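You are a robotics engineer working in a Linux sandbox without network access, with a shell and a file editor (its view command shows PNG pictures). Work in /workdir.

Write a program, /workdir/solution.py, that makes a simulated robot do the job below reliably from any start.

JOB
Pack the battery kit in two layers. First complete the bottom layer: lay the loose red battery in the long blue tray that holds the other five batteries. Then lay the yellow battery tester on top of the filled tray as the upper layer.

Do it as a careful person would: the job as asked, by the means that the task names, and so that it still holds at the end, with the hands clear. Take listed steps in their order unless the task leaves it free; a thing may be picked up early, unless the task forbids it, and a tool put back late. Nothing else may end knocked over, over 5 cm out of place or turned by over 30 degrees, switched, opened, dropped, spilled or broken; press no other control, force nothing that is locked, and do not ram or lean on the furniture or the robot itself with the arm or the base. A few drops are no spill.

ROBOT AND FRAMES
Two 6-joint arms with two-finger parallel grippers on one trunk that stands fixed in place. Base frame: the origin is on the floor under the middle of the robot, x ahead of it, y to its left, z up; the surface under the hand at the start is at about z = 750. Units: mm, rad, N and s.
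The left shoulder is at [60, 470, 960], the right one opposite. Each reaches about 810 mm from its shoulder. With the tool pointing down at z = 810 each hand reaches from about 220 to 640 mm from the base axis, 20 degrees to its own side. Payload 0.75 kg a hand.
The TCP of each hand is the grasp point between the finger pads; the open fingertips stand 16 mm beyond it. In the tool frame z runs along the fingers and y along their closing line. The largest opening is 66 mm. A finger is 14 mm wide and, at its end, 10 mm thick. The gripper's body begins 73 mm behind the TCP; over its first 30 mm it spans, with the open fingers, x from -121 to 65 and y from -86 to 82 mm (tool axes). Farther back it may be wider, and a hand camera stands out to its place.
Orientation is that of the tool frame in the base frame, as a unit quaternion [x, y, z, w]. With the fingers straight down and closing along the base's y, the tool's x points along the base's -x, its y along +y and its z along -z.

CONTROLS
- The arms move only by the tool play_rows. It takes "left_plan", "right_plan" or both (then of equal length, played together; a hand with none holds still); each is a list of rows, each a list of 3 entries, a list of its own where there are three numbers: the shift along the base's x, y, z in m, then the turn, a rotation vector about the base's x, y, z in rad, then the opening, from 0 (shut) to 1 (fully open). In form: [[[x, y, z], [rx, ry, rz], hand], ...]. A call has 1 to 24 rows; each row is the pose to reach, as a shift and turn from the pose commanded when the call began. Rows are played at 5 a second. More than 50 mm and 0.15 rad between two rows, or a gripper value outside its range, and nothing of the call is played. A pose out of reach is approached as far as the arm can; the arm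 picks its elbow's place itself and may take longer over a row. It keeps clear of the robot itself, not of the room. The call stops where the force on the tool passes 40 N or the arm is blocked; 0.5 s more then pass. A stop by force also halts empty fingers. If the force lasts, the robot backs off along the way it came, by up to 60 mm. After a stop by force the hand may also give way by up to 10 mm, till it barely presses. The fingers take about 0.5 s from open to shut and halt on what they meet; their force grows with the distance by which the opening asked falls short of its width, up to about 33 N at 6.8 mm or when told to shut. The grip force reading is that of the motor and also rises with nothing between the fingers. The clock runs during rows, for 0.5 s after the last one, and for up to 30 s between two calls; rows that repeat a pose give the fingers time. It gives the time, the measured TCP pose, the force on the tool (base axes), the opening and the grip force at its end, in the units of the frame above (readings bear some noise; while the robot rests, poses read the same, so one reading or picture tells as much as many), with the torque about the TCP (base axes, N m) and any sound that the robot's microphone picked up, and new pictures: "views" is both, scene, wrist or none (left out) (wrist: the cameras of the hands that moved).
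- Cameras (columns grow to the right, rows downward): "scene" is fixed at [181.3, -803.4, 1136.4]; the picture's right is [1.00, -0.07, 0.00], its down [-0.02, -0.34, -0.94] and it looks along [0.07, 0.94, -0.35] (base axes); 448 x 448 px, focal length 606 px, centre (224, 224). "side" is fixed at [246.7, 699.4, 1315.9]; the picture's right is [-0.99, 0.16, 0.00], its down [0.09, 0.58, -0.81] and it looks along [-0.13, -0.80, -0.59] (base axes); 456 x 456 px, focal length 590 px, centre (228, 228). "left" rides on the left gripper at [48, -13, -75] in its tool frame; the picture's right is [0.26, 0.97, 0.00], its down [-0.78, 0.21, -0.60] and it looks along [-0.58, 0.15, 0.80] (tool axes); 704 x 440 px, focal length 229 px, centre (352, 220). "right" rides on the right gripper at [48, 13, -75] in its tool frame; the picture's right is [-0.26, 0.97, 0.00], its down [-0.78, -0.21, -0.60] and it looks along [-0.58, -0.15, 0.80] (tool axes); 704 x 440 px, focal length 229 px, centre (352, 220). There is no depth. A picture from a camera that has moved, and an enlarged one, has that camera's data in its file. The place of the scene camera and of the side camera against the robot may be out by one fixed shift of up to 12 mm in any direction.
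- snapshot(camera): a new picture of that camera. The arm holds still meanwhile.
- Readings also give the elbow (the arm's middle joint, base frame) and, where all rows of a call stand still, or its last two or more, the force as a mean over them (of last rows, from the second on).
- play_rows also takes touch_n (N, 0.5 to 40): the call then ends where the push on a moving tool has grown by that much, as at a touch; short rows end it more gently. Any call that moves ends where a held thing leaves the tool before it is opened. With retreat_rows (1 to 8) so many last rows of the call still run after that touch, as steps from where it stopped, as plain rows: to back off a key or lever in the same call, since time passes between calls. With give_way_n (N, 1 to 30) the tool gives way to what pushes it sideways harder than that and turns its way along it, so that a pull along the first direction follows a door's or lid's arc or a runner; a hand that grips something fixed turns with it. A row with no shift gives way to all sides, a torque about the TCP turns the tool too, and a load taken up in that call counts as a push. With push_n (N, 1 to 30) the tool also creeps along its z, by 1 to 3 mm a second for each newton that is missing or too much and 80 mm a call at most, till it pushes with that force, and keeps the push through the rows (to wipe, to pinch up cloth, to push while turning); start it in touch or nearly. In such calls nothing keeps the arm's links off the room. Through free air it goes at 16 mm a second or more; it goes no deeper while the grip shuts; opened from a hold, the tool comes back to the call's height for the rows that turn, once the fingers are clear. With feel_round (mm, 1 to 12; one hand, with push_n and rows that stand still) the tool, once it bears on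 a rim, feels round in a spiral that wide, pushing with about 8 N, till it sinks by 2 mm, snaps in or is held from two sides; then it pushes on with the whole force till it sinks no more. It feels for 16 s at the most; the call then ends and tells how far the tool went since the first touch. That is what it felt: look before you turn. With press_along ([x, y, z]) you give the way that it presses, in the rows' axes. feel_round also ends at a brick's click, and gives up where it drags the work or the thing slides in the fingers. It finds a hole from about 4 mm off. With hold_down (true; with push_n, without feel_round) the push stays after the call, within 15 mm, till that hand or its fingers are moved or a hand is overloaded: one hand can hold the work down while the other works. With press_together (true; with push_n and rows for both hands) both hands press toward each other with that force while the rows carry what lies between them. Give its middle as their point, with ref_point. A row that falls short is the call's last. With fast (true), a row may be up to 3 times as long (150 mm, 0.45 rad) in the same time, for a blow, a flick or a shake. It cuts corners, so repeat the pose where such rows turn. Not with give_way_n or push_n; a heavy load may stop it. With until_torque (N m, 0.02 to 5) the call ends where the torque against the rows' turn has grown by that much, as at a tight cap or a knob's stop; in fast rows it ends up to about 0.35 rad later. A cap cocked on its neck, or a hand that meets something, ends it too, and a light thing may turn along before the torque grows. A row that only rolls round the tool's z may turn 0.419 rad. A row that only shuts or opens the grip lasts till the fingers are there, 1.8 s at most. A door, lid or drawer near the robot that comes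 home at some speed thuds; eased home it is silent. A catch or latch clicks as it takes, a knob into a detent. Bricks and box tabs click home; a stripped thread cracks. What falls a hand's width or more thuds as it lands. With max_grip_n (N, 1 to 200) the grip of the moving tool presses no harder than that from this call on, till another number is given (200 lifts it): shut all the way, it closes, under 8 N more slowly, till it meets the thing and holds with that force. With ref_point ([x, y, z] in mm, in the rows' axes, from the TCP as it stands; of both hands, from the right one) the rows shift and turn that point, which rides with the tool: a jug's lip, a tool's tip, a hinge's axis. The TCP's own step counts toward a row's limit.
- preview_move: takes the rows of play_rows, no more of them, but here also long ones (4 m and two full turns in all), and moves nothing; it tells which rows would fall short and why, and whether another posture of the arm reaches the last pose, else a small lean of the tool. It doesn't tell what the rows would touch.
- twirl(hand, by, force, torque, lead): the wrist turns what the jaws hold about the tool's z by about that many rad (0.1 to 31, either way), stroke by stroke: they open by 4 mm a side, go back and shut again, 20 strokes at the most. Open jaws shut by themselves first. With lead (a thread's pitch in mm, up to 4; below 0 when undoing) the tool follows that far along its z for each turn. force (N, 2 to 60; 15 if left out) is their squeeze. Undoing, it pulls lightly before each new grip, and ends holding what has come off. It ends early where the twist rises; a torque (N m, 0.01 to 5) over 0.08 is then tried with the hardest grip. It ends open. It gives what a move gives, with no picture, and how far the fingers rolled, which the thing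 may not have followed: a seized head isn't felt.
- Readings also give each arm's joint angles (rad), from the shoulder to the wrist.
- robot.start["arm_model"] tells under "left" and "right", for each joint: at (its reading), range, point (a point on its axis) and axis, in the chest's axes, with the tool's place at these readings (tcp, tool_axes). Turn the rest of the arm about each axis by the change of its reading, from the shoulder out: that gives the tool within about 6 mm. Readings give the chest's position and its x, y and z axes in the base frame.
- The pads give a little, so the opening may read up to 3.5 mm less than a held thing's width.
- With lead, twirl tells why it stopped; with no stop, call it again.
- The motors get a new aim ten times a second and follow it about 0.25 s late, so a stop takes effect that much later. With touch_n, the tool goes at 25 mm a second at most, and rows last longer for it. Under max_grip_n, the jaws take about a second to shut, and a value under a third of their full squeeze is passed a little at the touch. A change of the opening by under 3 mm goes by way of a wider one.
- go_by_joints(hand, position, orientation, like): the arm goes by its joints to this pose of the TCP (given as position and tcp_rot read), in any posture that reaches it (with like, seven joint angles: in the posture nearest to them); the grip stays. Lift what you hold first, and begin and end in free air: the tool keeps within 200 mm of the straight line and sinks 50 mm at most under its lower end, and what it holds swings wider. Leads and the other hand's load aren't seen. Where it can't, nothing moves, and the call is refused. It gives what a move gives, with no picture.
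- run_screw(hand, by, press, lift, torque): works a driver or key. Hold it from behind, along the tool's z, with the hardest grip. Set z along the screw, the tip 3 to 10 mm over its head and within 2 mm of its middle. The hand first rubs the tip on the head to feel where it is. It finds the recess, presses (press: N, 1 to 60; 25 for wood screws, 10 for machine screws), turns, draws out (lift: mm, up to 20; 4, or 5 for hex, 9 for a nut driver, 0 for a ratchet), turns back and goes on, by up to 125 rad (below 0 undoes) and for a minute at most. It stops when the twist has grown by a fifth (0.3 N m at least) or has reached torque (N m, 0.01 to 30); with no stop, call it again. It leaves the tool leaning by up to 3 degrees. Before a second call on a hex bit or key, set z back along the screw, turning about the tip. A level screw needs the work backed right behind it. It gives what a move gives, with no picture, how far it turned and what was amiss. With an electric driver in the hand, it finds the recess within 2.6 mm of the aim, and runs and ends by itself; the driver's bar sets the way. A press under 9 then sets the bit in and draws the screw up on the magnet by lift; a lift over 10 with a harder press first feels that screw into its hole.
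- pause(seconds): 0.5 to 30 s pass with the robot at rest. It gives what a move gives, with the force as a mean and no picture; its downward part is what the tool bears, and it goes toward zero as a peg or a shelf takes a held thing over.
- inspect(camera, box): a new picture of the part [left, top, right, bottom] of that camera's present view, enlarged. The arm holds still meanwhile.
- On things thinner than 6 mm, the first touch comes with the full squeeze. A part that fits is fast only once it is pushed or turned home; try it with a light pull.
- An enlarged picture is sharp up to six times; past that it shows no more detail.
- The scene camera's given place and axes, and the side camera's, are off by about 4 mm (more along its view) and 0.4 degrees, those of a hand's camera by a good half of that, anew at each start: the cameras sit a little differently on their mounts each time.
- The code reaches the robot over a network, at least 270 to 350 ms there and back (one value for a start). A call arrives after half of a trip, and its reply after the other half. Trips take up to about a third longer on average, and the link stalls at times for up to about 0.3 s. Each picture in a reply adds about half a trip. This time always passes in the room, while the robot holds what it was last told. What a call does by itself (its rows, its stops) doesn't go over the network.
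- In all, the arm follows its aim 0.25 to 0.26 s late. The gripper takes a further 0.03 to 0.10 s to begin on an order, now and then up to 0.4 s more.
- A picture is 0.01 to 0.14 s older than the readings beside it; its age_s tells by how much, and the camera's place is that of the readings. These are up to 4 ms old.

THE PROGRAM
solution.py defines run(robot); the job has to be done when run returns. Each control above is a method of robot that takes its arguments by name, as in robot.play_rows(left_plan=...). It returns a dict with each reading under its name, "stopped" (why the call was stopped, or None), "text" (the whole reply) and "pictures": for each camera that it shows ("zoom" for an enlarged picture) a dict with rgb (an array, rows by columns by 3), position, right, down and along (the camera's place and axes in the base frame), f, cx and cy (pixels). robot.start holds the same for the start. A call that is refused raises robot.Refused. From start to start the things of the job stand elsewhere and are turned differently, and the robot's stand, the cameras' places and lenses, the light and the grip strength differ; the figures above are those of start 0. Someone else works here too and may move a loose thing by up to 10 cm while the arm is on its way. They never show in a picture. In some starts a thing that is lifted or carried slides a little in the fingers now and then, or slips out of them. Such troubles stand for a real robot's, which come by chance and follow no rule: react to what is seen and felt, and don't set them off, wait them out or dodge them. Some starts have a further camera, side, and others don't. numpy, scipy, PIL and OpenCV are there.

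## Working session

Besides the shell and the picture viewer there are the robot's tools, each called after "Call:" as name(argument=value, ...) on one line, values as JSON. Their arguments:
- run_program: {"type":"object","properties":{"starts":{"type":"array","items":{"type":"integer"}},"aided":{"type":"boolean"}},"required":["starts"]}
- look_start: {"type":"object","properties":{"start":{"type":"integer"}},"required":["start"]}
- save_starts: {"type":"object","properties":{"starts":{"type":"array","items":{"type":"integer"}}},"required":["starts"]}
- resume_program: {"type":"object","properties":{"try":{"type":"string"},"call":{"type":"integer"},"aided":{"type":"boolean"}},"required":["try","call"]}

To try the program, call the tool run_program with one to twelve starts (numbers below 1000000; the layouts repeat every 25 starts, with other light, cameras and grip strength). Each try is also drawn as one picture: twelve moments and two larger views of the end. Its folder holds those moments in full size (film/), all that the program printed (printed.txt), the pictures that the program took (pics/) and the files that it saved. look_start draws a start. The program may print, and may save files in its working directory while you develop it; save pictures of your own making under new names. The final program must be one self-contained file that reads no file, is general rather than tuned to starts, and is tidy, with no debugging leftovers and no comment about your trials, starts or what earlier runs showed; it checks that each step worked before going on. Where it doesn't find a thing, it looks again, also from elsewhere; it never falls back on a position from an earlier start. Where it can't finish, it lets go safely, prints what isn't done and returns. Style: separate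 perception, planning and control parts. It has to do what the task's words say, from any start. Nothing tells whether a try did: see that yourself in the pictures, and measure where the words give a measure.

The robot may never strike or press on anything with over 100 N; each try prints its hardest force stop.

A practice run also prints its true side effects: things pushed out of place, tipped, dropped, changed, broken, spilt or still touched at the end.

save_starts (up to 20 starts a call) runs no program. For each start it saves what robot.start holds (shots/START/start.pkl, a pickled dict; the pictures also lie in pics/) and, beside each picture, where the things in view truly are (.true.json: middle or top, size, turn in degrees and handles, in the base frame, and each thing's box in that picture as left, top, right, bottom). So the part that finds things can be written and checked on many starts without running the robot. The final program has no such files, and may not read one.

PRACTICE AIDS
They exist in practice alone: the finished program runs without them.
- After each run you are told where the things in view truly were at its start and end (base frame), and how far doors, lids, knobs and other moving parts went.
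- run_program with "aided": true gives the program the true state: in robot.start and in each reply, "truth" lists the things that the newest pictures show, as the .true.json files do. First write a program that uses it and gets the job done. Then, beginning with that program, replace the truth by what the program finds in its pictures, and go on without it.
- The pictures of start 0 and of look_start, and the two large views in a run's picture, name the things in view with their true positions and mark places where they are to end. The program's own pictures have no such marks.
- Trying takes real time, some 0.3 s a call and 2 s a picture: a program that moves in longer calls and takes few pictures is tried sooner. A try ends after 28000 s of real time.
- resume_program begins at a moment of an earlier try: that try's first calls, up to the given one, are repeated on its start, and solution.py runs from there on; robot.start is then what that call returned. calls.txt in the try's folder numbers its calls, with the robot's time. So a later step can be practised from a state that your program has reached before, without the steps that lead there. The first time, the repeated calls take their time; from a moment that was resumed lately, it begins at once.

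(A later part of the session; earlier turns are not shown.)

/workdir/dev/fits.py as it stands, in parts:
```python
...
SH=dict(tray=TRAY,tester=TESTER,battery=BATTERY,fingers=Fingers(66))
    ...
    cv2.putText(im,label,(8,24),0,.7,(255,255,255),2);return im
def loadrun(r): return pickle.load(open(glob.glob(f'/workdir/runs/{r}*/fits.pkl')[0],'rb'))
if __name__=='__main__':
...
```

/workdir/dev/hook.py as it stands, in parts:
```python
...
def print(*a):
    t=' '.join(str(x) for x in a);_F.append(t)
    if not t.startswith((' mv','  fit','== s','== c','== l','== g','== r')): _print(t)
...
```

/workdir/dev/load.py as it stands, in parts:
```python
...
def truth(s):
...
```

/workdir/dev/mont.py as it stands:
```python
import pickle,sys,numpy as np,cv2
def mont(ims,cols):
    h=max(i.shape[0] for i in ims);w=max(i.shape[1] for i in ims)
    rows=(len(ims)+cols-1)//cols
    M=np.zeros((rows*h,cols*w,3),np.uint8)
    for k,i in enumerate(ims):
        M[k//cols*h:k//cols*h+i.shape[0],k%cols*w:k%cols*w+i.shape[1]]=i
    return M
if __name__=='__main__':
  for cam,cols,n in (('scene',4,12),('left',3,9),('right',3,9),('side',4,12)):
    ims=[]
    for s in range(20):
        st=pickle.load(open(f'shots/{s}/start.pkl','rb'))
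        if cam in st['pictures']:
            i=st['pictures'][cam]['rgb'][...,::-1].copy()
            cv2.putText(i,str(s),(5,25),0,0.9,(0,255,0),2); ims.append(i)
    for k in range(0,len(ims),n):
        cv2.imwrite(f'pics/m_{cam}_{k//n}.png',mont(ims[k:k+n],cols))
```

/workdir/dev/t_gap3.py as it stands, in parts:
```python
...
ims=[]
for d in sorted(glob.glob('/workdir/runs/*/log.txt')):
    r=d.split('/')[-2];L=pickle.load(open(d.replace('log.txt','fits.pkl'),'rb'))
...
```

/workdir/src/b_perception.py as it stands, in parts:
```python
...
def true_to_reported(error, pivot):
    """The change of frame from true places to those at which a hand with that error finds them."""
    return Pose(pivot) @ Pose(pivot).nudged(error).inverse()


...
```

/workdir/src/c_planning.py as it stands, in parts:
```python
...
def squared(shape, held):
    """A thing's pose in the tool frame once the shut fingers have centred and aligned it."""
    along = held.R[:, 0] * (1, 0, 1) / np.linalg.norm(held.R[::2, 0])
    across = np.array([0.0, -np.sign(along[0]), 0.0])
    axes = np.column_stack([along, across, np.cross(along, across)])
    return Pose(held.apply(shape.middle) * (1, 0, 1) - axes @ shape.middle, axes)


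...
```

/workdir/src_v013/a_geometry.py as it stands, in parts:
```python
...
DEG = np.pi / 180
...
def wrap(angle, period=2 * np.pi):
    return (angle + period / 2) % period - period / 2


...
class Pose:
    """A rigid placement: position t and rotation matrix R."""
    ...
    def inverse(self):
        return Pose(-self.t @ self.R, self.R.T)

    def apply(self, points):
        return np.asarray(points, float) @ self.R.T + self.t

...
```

```bash
cd /workdir; sed -n '/== shut_on ->  49/,/== survey/p' runs/014_start17/log.txt | head -44 | sed 's/  */ /g' | cut -c1-150; echo; grep -B4 "tray is no longer" runs/014_start17/log.txt runs/014_start19/log.txt | grep "tray z" | cut -c1-170; grep -B4 "packed battery" runs/014_start15/log.txt | cut -c1-150
```

```text
== shut_on -> 49.7
== takeup [ 0.1 -1.4 1.7]
 mv c93 t165.4 l [334.3 228.8 831.2] err [ 0.3 1.2 -2. ] rot [-0.1 0.1 0. ] F [-0.2, 0.6, -10.1] w 49.7 
 fit#58 c94 tester z1.3 sup 0.99 lk 1.0 vis 0.80 str 1.2 t [ 1. 0.3 21.6] yaw 1.1 tilt [-0.8 0.4] dz -0.0 w [ 0. -0.]
 mv c96 t172.4 l [361.3 184.5 836.7] err [ 1.2 -2.2 12.1] rot [-0.7 2.5 0.5] F [-7.8, 7.0, 1.4] w 49.4 
 fit#59 c97 tester z1.0 sup 0.99 lk 1.0 vis 0.82 str 2.5 t [ 0.7 0.2 26.2] yaw 0.2 tilt [ 2.3 -0.1] dz -0.0 w [-0. 0.]
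 fit#60 c97 tray z1.0 sup 1.00 lk 1.0 vis 0.39 str 1.6 t [307.6 57. 750. ] yaw 123.4 tilt [ 0. -0.] dz 0.7 w [-6.4 -0.1]
 mv c98 t176.6 l [308.6 55.6 842. ] err [ 2.9 0.7 -1.9] rot [ 0.1 0.2 -0.4] F [-9.5, 17.5, -0.1] w 49.4 
 fit#61 c99 tester z1.0 sup 0.98 lk 1.0 vis 0.81 str 0.4 t [ 0.8 0. 26.1] yaw 0.1 tilt [ 2.2 -0.3] dz 0.0 w [-0. -0.]
 fit#62 c99 tray z1.0 sup 0.00 lk 1.0 vis 0.13 str 0.0 t [307.6 57. 750. ] yaw 123.4 tilt [0. 0.] dz 0.7 w [-6.2 1.5]
Starting over: the tray is no longer seen where it was.
 mv c101 t183.7 l [334.2 230.2 838.8] err [-1.4 -0.8 -6.1] rot [ 2.1 1. -0.3] F [9.6, -9.1, -6.0] w 49.4 
 mv c102 t185.9 l [334.2 230.2 814.8] err [-0.4 -1.2 7.3] rot [-0.4 -0.8 0.3] F [6.4, -5.4, 0.7] w 49.4 
 mv c103 t188.0 l [334.2 230.2 814.8] err [ 1.4 -2.1 5.1] rot [-0.8 -0.6 -0. ] F [0.9, -2.4, 4.7] w 49.4 
 mv c104 t190.0 l [334.2 230.2 814.8] err [-1.2 3.2 -2.8] rot [0.3 0.1 0.4] F [-10.5, 8.6, 1.0] w 49.4 
 mv c105 t192.2 l [334.2 230.2 812. ] err [0.7 1.2 0.1] rot [0.1 0. 0. ] F [-7.2, 7.6, 1.9] w 49.4 
 mv c106 t194.5 l [334.9 231.4 804.1] err [ 0. -0.8 1.5] rot [-0. 0.1 0. ] F [-4.4, 4.8, 3.5] w 49.4 
 !! 107 stopped in row 11 (left hand): the force on the tool changed by as much as 
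 mv c107 t197.5 l [334.2 230.2 771.1] err [ 2.1 -2.1 4.7] rot [-0.4 -0.5 -0.3] F [2.3, -1.2, 1.6] w 49.4 T STOP
 !! 108 stopped in row 6 (left hand): the force on the tool changed by as much as w 
 mv c108 t199.5 l [335.5 228.9 771.1] err [ 0.9 -1. 4.7] rot [ 0. -0.1 -0.2] F [-0.3, 2.6, 1.5] w 49.4 T STOP
== lower -> 4.7 49.4
== takeup [ 2.3 -2.2 10.3]
 mv c113 t207.3 l [338.1 226.1 848.6] err [ 2.7 -2. -0.4] rot [ 0. -0.1 -0. ] F [0.0, 0.5, -10.2] w 65.9 
== release -> 65.9
 mv c115 t216.2 l [324.7 51.7 885. ] err [ 3.8 -1.4 9. ] rot [2.7 2. 0.3] F [-11.6, 18.1, -1.9] w 65.9 
 fit#63 c117 tray z2.2 sup 1.00 lk 1.0 vis 0.94 str 0.6 t [326.8 54.4 750. ] yaw 124.6 tilt [0. 0.] dz 3.0 w [-6.1 0.9]
== gap [-10. -6. 10.7] 85
== survey tester -> 
== shut_on -> 49.5
== takeup [ 0.5 -0.6 1.4]
 !! 132 stopped in row 8 (left hand): the held thing left the tool; the commanded p 
Starting over: the tester has slipped out of the fingers.
== takeup [ 0.8 -0.9 3.2]
 mv c135 t252.5 l [338. 225.5 847.1] err [-0.9 1.1 -1.9] rot [0.2 0.1 0. ] F [0.3, 1.3, -10.3] w 0.0 
 mv c137 t261.4 l [326.8 54.4 885. ] err [ 3.7 -1.4 9.3] rot [2.5 2.1 0.3] F [-11.4, 16.3, -2.6] w 0.0 
 fit#68 c140 tray z2.3 sup 0.98 lk 1.0 vis 0.96 str 0.7 t [326.8 55.5 750. ] yaw 124.7 tilt [0. 0.] dz 2.7 w [-5.9 0.7]
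== gap [-9. -6. 10.7] 90
== survey tester -> 
== shut_on -> 49.7
== takeup [ 0.4 -0.5 1.6]
 mv c156 t298.0 l [336.1 228.4 832. ] err [-0.2 -0.4 0.5] rot [-0.2 -0.1 -0. ] F [0.9, -0.9, -9.2] w 49.7 
 fit#73 c157 tester z1.3 sup 1.00 lk 1.0 vis 0.81 str 1.1 t [ 1.3 0.3 21.8] yaw 0.8 tilt [-0.5 0.7] dz -0.0 w [ 0. -0.]
 mv c159 t305.1 l [362.7 188.3 836.8] err [ 4.1 -2.4 9.1] rot [-0.8 2.5 0.5] F [-11.1, 9.6, 0.7] w 49.7 

runs/014_start17/log.txt-  fit#60 c97 tray z1.0 sup 1.00 lk 1.0 vis 0.39 str 1.6 t [307.6  57.  750. ] yaw 123.4 tilt [ 0. -0.] dz 0.7 w [-6.4 -0.1]
runs/014_start17/log.txt-  fit#62 c99 tray z1.0 sup 0.00 lk 1.0 vis 0.13 str 0.0 t [307.6  57.  750. ] yaw 123.4 tilt [0. 0.] dz 0.7 w [-6.2  1.5]
runs/014_start17/log.txt-  fit#75 c160 tray z1.0 sup 1.00 lk 1.0 vis 0.36 str 1.8 t [306.9  57.6 750. ] yaw 123.4 tilt [ 0. -0.] dz 0.7 w [-6.3 -0.3]
runs/014_start17/log.txt-  fit#77 c162 tray z1.0 sup 0.00 lk 1.0 vis 0.13 str 0.0 t [306.9  57.6 750. ] yaw 123.4 tilt [0. 0.] dz 0.7 w [-6.2  1.5]
runs/014_start17/log.txt-  fit#85 c198 tray z1.0 sup 1.00 lk 1.0 vis 0.35 str 1.6 t [307.6  57.7 750. ] yaw 123.4 tilt [ 0. -0.] dz 0.7 w [-6.3 -0.3]
runs/014_start17/log.txt-  fit#87 c200 tray z1.0 sup 0.00 lk 1.0 vis 0.13 str 0.0 t [307.6  57.7 750. ] yaw 123.4 tilt [0. 0.] dz 0.7 w [-6.2  1.4]
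runs/014_start17/log.txt-  fit#95 c235 tray z1.0 sup 1.00 lk 1.0 vis 0.36 str 1.8 t [306.8  57.4 750. ] yaw 123.4 tilt [ 0. -0.] dz 1.0 w [-6.3 -0.2]
runs/014_start17/log.txt-  fit#97 c237 tray z1.0 sup 0.00 lk 1.0 vis 0.13 str 0.0 t [306.8  57.4 750. ] yaw 123.4 tilt [0. 0.] dz 1.0 w [-6.1  1.5]
runs/014_start17/log.txt-  fit#106 c277 tray z1.0 sup 1.00 lk 1.0 vis 0.36 str 1.7 t [306.9  57.1 750. ] yaw 123.2 tilt [ 0. -0.] dz 0.9 w [-6.4 -0.2]
runs/014_start17/log.txt-  fit#108 c279 tray z1.0 sup 0.00 lk 1.0 vis 0.13 str 0.0 t [306.9  57.1 750. ] yaw 123.2 tilt [0. 0.] dz 0.9 w [-6.2  1.5]
runs/014_start17/log.txt-  fit#120 c321 tray z1.0 sup 0.04 lk 1.0 vis 0.11 str 0.5 t [309.5  56.9 750. ] yaw 125.4 tilt [-0.  0.] dz 1.6 w [-6.2  1.1]
runs/014_start17/log.txt-  fit#132 c364 tray z1.0 sup 0.00 lk 1.0 vis 0.12 str 0.0 t [310.9  57.  750. ] yaw 123.8 tilt [0. 0.] dz 1.2 w [-6.4  1.1]
runs/014_start19/log.txt-  fit#71 c92 tray z1.0 sup 0.00 lk 1.0 vis 0.14 str 0.0 t [342.8 -85.1 750. ] yaw 66.4 tilt [0. 0.] dz -0.5 w [ 0.3 -0.5]
  fit#22 c59 tray z2.3 sup 1.00 lk 1.0 vis 0.92 str 0.2 t [298.7  10.5 750. ] yaw 75.9 tilt [ 0. -0.] dz 1.5 w [-0.3  1.7]
== gap [ 9.   6.  10.7] 85
  fit#23 c61 battery z4.4 sup 0.97 lk 0.9 vis 1.00 str 0.4 t [275.7 -28.2 761.7] yaw 175.5 tilt [0.2 0. ] dz 1.5 w [-0.3  1.7]
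  fit#24 c61 battery z4.4 sup 0.98 lk 0.6 vis 1.00 str 0.5 t [276.1 -28.7 760.1] yaw -4.6 tilt [-0.3  0. ] dz 1.5 w [-0.3  1.6]
== packed battery True [-44.1  18.8  11.8] 100 [0.2 0. ]
```

```bash
cd /workdir/dev; python3 fits.py 014_start17:60,62,120 014_start19:71 014_start15:23,24
```

```text
(no output)
```

View /workdir/pics/a.png

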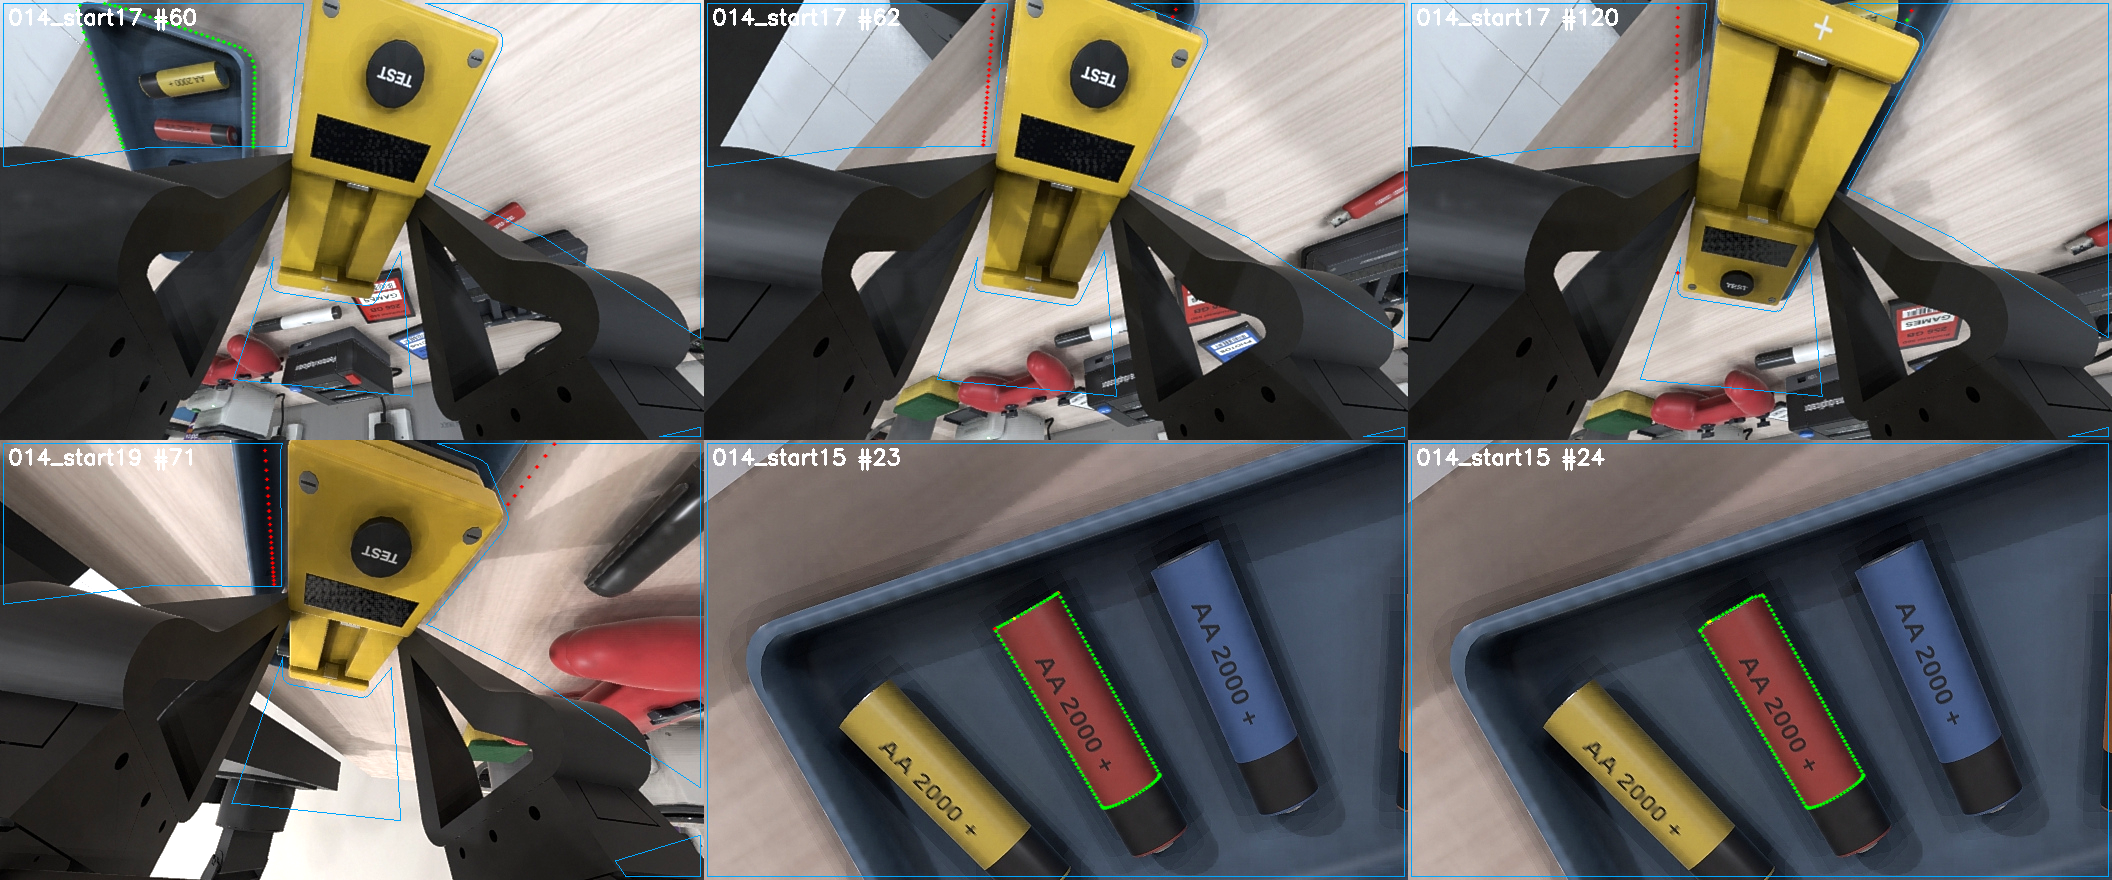

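```bash
cd /workdir/dev; cat > t_yaw.py <<'E'
from fits import *
import re
for d in sorted(glob.glob('/workdir/runs/*/log.txt')):
    r=d.split('/')[-2];L=pickle.load(open(d.replace('log.txt','fits.pkl'),'rb'));T=truth(int(r.split('start')[1])).get('tray')
    if T is None: continue
    side=None;M={'l':[],'r':[]}
    for l in open(d):
        m=re.match(r' mv c\d+ t\S+ (\w)',l)
        if m: side=m.group(1)
        m=re.match(r'  fit#(\d+) c\d+ tray z(\S+) sup (\S+) lk \S+ vis (\S+)',l)
        if m and side and float(m.group(3))>.85 and float(m.group(4))>.3:
            e=L[int(m.group(1))]
            if e['pivot'][2]>900: continue
            P=Pose(*e['post'][:2]);M[side].append((e['pivot'],P,float(m.group(2))>1.2))
    for s in M:
        o=[]
        for (p1,a,s1),(p2,b,s2) in zip(M[s],M[s][1:]):
            w=(p2-p1)[:2];sh=(b.t-a.t)[:2];n=np.linalg.norm(w)
            if s1 and not s2: o.append(f"b{n:3.0f} psi{-(w[0]*sh[1]-w[1]*sh[0])/n**2/DEG:5.1f} lat{-(w[0]*sh[1]-w[1]*sh[0])/n:5.1f} along{w@sh/n:5.1f} yaw{wrap(a.yaw-T.yaw,np.pi)/DEG:5.1f},{wrap(b.yaw-T.yaw,np.pi)/DEG:5.1f}")
        if o: print(r[:11].ljust(11),s,' | '.join(o[:2]))
E
python3 t_yaw.py
```

```text
008_start3  r b 32 psi  3.1 lat  1.7 along  2.4 yaw  3.5,  3.7 | b 90 psi  2.5 lat  3.9 along -3.0 yaw  1.7,  1.8
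008_start7  l b 70 psi  0.2 lat  0.3 along  5.3 yaw  0.8, -0.3
008_start7  r b 42 psi  2.8 lat  2.0 along -0.9 yaw -0.3, -0.6
008_start8  r b 43 psi  4.7 lat  3.5 along  1.8 yaw  3.2,  4.0
009_start11 r b 79 psi  1.6 lat  2.1 along -2.0 yaw  1.2,  1.2
009_start14 r b 71 psi  2.4 lat  3.0 along  0.6 yaw  2.5,  2.4
010_start11 r b 77 psi  1.6 lat  2.2 along -2.0 yaw  1.2,  1.2
010_start13 l b136 psi  2.1 lat  5.0 along-12.9 yaw  1.2,  2.2
010_start13 r b 81 psi -0.5 lat -0.7 along -5.5 yaw -0.1,  0.2 | b 41 psi  3.6 lat  2.6 along -2.3 yaw  0.1, -0.1
010_start14 l b131 psi -1.3 lat -2.9 along  0.7 yaw -1.2, -2.4
010_start14 r b 69 psi  1.7 lat  2.0 along  0.9 yaw  2.5,  2.5
011_start14 l b 29 psi  0.5 lat  0.3 along  0.8 yaw -1.2, -1.2 | b114 psi -1.5 lat -2.9 along -6.1 yaw -1.2, -1.3
011_start14 r b 70 psi  2.2 lat  2.6 along  0.7 yaw  2.5,  2.6
011_start16 l b142 psi  2.4 lat  5.9 along -6.5 yaw  2.0,  1.6
011_start16 r b  9 psi -2.3 lat -0.4 along -1.2 yaw  0.1, -0.0 | b 36 psi  0.3 lat  0.2 along  1.7 yaw  0.2,  0.2
011_start9  r b 86 psi  0.9 lat  1.4 along  0.8 yaw  0.6,  1.2 | b 43 psi  2.2 lat  1.6 along  1.9 yaw -0.6,  0.0
012_start11 l b152 psi  2.8 lat  7.5 along -8.0 yaw  2.5,  3.6
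012_start11 r b 53 psi -2.3 lat -2.2 along  0.4 yaw  1.2,  1.2 | b 40 psi  0.4 lat  0.3 along -0.6 yaw  1.1,  1.3
012_start9  l b147 psi -4.8 lat-12.2 along -2.1 yaw -2.8, -3.2
012_start9  r b 87 psi  1.0 lat  1.6 along  1.0 yaw  0.7,  1.3 | b 43 psi  1.9 lat  1.4 along  1.5 yaw -0.4,  0.2
013_start10 l b 44 psi -4.7 lat -3.6 along -1.6 yaw -1.8, -2.4
013_start10 r b 32 psi  5.8 lat  3.2 along  0.6 yaw -0.5, -0.4 | b150 psi  1.6 lat  4.2 along -6.5 yaw -0.4, -1.0
013_start15 l b 42 psi  6.1 lat  4.5 along  1.5 yaw  2.2,  2.3
013_start15 r b 34 psi -2.1 lat -1.3 along  0.8 yaw -2.0, -2.1
014_start15 r b 52 psi -2.3 lat -2.1 along  0.3 yaw -2.0, -2.1
014_start17 l b143 psi -7.2 lat-17.9 along -0.5 yaw -6.7, -7.6 | b139 psi -8.2 lat-19.8 along -3.2 yaw -6.3, -7.6
014_start17 r b 57 psi  3.1 lat  3.2 along -0.8 yaw  1.7,  1.4
014_start19 l b 47 psi  6.4 lat  5.3 along -2.1 yaw  5.0,  6.4 | b 60 psi  6.6 lat  6.9 along -2.4 yaw  4.7,  6.2
014_start19 r b 52 psi  1.1 lat  1.0 along  2.0 yaw  0.3,  0.3
```

```bash
cd /workdir/dev; cat > t_ideal.py <<'E'
from fits import *
import re
num=lambda s:np.array([float(x) for x in s.replace(',',' ').split()])
for d in sorted(glob.glob('/workdir/runs/*/log.txt')):
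    r=d.split('/')[-2]
    if len(sys.argv)>1 and r[:3] not in sys.argv[1:]: continue
    L=pickle.load(open(d.replace('log.txt','fits.pkl'),'rb'))
    side=None;sv={};tr=[];pend=None
    for l in open(d):
        m=re.match(r' mv c\d+ t\S+ (\w) \[(.*?)\] err \[(.*?)\]',l)
        if m:
            side=m.group(1)
            if ' T' in l: low=num(m.group(2))+num(m.group(3))
        m=re.match(r'  fit#(\d+) c\d+ (\w+) z(\S+) sup (\S+) lk \S+ vis (\S+)',l)
        if m:
            k=int(m.group(1))
            if m.group(2)=='tray':
                if float(m.group(3))>1.2 and float(m.group(4))>.7: sv[side]=k;tr=[]
                elif float(m.group(3))<1.2: tr.append(k)
        if l.startswith('== release') and len(tr)>=3: pend=(side,sv.get(side),tr[:],low)
        m=re.match(r'== packed (\w+) \w+ \[(.*?)\] (\S+)',l)
        if m and pend:
            s,k0,ks,low=pend;pend=None;sh=SH[m.group(1)];off=num(m.group(2))
            e,h=L[ks[-1]],L[ks[-1]-1];tool=Pose(*e['pose'])@Pose(*h['pose']).inverse();tool=Pose(low,tool.R)
            mid=(true_to_reported(e['post'][2],low).inverse()@tool@squared(sh,Pose(*h['post'][:2]))).apply(sh.middle*(1,1,0))
            fin=Pose(*e['post'][:2]);ideal=mid-fin.R@off
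            f=lambda k:((L[k]['post'][0]-ideal)@fin.R)[:2].round(0) if k is not None else None
            print(r[:11].ljust(11),s,sh.name[:3],'survey',f(k0),'view',f(ks[0]),'over',f(ks[1]),'final',f(ks[-1]),'b',np.linalg.norm((L[ks[0]]['pivot']-low)[:2]).round(),'off',off[:2])
E
python3 t_ideal.py | sort -k3,3 -s
```

```text
008_start18 r bat survey [-1. -8.] view [-7.  1.] over [-7.  2.] final [-7.  1.] b 10.0 off [-44.4   1.7]
008_start3  r bat survey [-4. -2.] view [-7. -2.] over [-6. -2.] final [-5. -0.] b 5.0 off [-45.1  -2.1]
008_start7  r bat survey [-1.  2.] view [-2. -0.] over [-2. -0.] final [-3. -1.] b 2.0 off [38.1  0. ]
008_start8  r bat survey [-0. -3.] view [-3. -1.] over [-3. -0.] final [-1. -0.] b 6.0 off [-42.4  -0.3]
009_start11 r bat survey [-1. -1.] view [ 2. -2.] over [ 2. -3.] final [ 2. -3.] b 69.0 off [36.7 50.1]
009_start14 r bat survey [-2. -0.] view [-3.  3.] over [-3. -2.] final [-0. -2.] b 116.0 off [23.4 49.7]
009_start4  r bat survey [-1.  1.] view [-2.  2.] over [-4.  2.] final [-5.  2.] b 115.0 off [21.2 53.6]
010_start11 r bat survey [-1. -1.] view [ 1. -3.] over [ 1. -4.] final [ 2. -4.] b 69.0 off [37.2 49.5]
010_start13 r bat survey [-4.  3.] view [-7. -0.] over [-5.  1.] final [-5.  0.] b 6.0 off [34.7 -0.2]
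010_start14 r bat survey [43. 43.] view [41. 45.] over [41. 40.] final [44. 39.] b 114.0 off [68.4 91. ]
010_start14 l bat survey [4. 1.] view [2. 0.] over [4. 1.] final [4. 2.] b 26.0 off [44.8  1.5]
011_start14 r bat survey [-1.  5.] view [-3.  7.] over [-3.  1.] final [-0.  1.] b 115.0 off [23.8 54.4]
011_start14 l bat survey [3. 1.] view [4. 0.] over [4. 0.] final [4. 1.] b 7.0 off [44.1  1. ]
011_start16 r bat survey [1. 0.] view [ 2. -0.] over [ 2. -0.] final [ 2. -1.] b 77.0 off [38.6 53.6]
011_start16 r bat survey [1. 0.] view [-1. -0.] over [-1. -0.] final [-0. -0.] b 2.0 off [-41.1  -0.6]
011_start9  r bat survey [-2. -3.] view [-1. -2.] over [-2. -2.] final [-1. -3.] b 41.0 off [20.9 50.8]
011_start9  r bat survey [-3. -0.] view [-1. -2.] over [-1. -2.] final [-2. -1.] b 6.0 off [37.5 -1.3]
012_start11 r bat survey [-1. -1.] view [-0. -3.] over [-0. -3.] final [ 1. -3.] b 117.0 off [35.7 49.8]
012_start11 r bat survey [-2. -1.] view [-1. -1.] over [-2. -1.] final [-2. -1.] b 3.0 off [-43.   -0.9]
012_start9  r bat survey [-3. -2.] view [-1. -1.] over [-2. -1.] final [-2. -2.] b 43.0 off [21.4 50.1]
012_start9  r bat survey [-4.  0.] view [-3. -1.] over [-3. -1.] final [-3. -1.] b 6.0 off [36.3 -1.7]
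013_start10 r bat survey [1. 2.] view [ 1. -1.] over [ 1. -1.] final [-0. -1.] b 2.0 off [41.8 -1.7]
013_start15 r bat survey [-6. -0.] view [-5. -0.] over [-6. -1.] final [-6. -1.] b 47.0 off [-43.   -0.6]
014_start15 r bat survey [-2. 13.] view [-1. 14.] over [-2. 12.] final [-1. 12.] b 80.0 off [-44.1  18.8]
014_start17 r bat survey [-0.  1.] view [-0.  4.] over [0. 0.] final [-0. -1.] b 112.0 off [41.8 -5.9]
014_start19 r bat survey [1. 0.] view [ 3. -1.] over [ 3. -1.] final [ 2. -0.] b 5.0 off [43.9 -6.6]
008_start18 l tes survey [ 3. -0.] view [1. 3.] over [1. 3.] final [1. 3.] b 106.0 off [0.9 4.8]
008_start3  r tes survey [-2.  2.] view [2. 4.] over [2. 4.] final [ 0. -1.] b 95.0 off [ 0.8 -1.3]
008_start7  l tes survey [ 0. -0.] view [2. 5.] over [2. 2.] final [2. 2.] b 114.0 off [6.8 1.1]
008_start8  r tes survey [-0. -9.] view [ 3. -7.] over [ 3. -2.] final [ 3. -1.] b 113.0 off [ 2.7 -1. ]
010_start13 l tes survey [-0.  1.] view [-12.  -5.] over [-4.  4.] final [-2.  3.] b 153.0 off [23.3 71.9]
010_start13 r tes survey [-4.  1.] view [-3. -3.] over [-3. -0.] final [-2. -0.] b 112.0 off [-0.9 -2. ]
010_start14 l tes survey [ 2. -1.] view [1. 2.] over [1. 0.] final [1. 0.] b 153.0 off [-25.1  71.4]
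011_start14 l tes survey [1. 2.] view [-6.  3.] over [-1.  3.] final [-0.  3.] b 106.0 off [25.  72.5]
011_start14 l tes survey [5. 3.] view [0. 8.] over [0. 3.] final [1. 3.] b 154.0 off [1.1 3. ]
011_start16 l tes survey [-2. -1.] view [-9. -7.] over [-1. -0.] final [-0. -0.] b 164.0 off [26.  71.9]
011_start16 r tes survey [-3.  4.] view [6. 1.] over [6. 3.] final [5. 3.] b 156.0 off [6.9 2.8]
011_start9  l tes survey [ 0. -0.] view [-3.  8.] over [-3.  3.] final [-3.  2.] b 158.0 off [22.5 73. ]
012_start11 l tes survey [-3.  7.] view [-11.  -0.] over [-4.  7.] final [-1.  5.] b 164.0 off [22.5 75.8]
012_start11 r tes survey [-1.  1.] view [5. 1.] over [5. 0.] final [2. 0.] b 151.0 off [ 3.3 -1.5]
012_start9  l tes survey [ 5. -3.] view [-1.  7.] over [ 1. -1.] final [ 1. -1.] b 153.0 off [27.  70.5]
012_start9  r tes survey [-0. -2.] view [0. 0.] over [ 0. -0.] final [ 0. -0.] b 45.0 off [ 2.  -2.5]
013_start10 l tes survey [3. 1.] view [ 5. -3.] over [4. 0.] final [ 4. -0.] b 39.0 off [39.6  0.2]
013_start10 r tes survey [ 3. -3.] view [10.  0.] over [10.  3.] final [9. 3.] b 153.0 off [11.1  3. ]
013_start15 l tes survey [5. 8.] view [0. 6.] over [2. 4.] final [2. 2.] b 42.0 off [38.6 -1. ]
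013_start15 l tes survey [ 1. -2.] view [-12. -10.] over [-12.   0.] final [-10.   1.] b 160.0 off [-12.6   0.4]
014_start15 l tes survey [3. 4.] view [-7.  2.] over [-7.  2.] final [-5.  2.] b 149.0 off [-7.2  3.2]
014_start17 l tes survey [ 1. -0.] view [13.  9.] over [13.  9.] final [13.  9.] b 125.0 off [14.7  8.8]
014_start19 l tes survey [ 0. -1.] view [ 4. -7.] over [4. 2.] final [4. 3.] b 86.0 off [2.7 3. ]
```

```bash
cd /workdir/dev; python3 - <<'E'
import cv2,glob
from mont import mont
ims=[]
for r in ('014_start15','014_start17','014_start19'):
    fs=sorted(glob.glob(f'/workdir/runs/{r}/peek_*.png'))[1:4]
    for f in fs:
        im=cv2.convertScaleAbs(cv2.imread(f),alpha=1.7);cv2.putText(im,r+f.split('peek')[1],(8,24),0,.7,(255,255,255),2);ims.append(im)
cv2.imwrite('/workdir/pics/b.png',mont(ims,3))
E
python3 t_cells.py 014; for r in 15 17 19; do grep -B9 -m1 '== release' ../runs/014_start$r/log.txt | grep -v fit | sed 's/  */ /g' | cut -c1-120; done
```

```text
014_start15 [-42.    6.   10.7] 100 {'yellow': np.float64(-71.6), 'blue': np.float64(-11.9), 'orange': np.float64(25.6)} moved {'yellow': np.float64(-2.4), 'blue': np.float64(1.0), 'orange': np.float64(2.5)} red [-43.34  12.23]
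014_start17 [42.  -6.  10.7] 100 {'yellow': np.float64(76.5)} moved {'yellow': np.float64(-1.6)} red [39.09 -2.46]
014_start19 [42.  -6.  10.7] 105 {'yellow': np.float64(76.3), 'blue': np.float64(13.0), 'orange': np.float64(-29.2)} moved {'yellow': np.float64(1.4), 'blue': np.float64(0.4), 'orange': np.float64(0.1)} red [42.64 -1.41]
 mv c45 t74.2 r [286.1 -27.7 795.7] err [0.7 1.7 7.1] rot [ 0.7 -0.3 -0. ] F [5.0, 9.6, -0.7] w 12.9 
 mv c46 t76.5 r [286.1 -27.7 794.8] err [0.6 1.6 6.1] rot [ 0.9 -0.4 0.1] F [0.2, -1.1, 1.5] w 12.9 
 mv c47 t78.8 r [286.1 -27.7 792.9] err [-0.3 -0.1 2.5] rot [ 0.3 -0.2 -0. ] F [-2.6, -5.6, 4.7] w 12.9 
 mv c48 t81.6 r [285.9 -28.6 770.6] err [-0.9 -0.6 -0.3] rot [-0.3 0.2 0.2] F [-3.3, -5.3, 6.2] w 12.9 T
== lower -> -0.3 12.9
== takeup [0.6 0.7 0.7]
 mv c55 t90.5 r [285.5 -28.7 847.1] err [ 1.6 2.8 -1.2] rot [ 0.1 -0. -0.2] F [-0.5, -1.0, -9.5] w 17.8 
== release -> 17.8
 mv c47 t78.7 r [293.2 78.5 785.7] err [-0.3 0.8 5.7] rot [ 0.4 -0.1 0. ] F [-0.6, 1.0, 1.9] w 12.8 
 mv c48 t80.9 r [293.2 78.5 783.4] err [0.3 0.3 2.5] rot [0.5 0.1 0.1] F [-2.3, -3.6, 3.2] w 12.7 
 mv c49 t83.3 r [294.5 79.3 775.8] err [-0.8 -0.6 0.8] rot [-0. 0.1 -0. ] F [-5.1, -12.6, 5.3] w 12.7 T
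 mv c50 t85.4 r [293.8 78.8 775.8] err [0.1 0.5 0.7] rot [ 0.1 -0.1 -0. ] F [-4.4, -9.6, 6.1] w 12.7 T
== lower -> 0.7 12.7
== takeup [0.6 1.2 2.2]
 mv c58 t95.0 r [295.2 79.5 847.4] err [ 1.8 2.9 -3.1] rot [-0.3 0.1 -0.1] F [-0.7, -2.3, -8.9] w 17.7 
== release -> 17.7
 mv c44 t73.1 r [363.4 -41.8 790.4] err [0.8 0.2 2.8] rot [ 0.3 -0.2 0. ] F [1.3, 1.9, 5.1] w 12.9 
 mv c45 t75.9 r [363.3 -41.8 772.1] err [0.3 0. 1.8] rot [0.5 0. 0. ] F [1.2, 0.1, 7.7] w 12.9 T
 mv c46 t78.0 r [363.3 -41.8 772.1] err [0.5 0.1 1.3] rot [0. 0. 0.] F [-7.8, -11.4, 8.0] w 12.9 T
== lower -> 1.3 12.9
== takeup [ 0.4 -0.5 0.7]
 mv c54 t87.9 r [363.8 -42.1 846.7] err [ 0.8 1.3 -5. ] rot [-0.3 0.4 0. ] F [-0.1, 0.2, -9.9] w 17.7 
 mv c55 t90.0 r [364.6 -40.8 846.8] err [0.5 0.6 0.8] rot [0. 0. 0.] F [5.8, 8.7, -6.4] w 17.7 
== release -> 17.7
```

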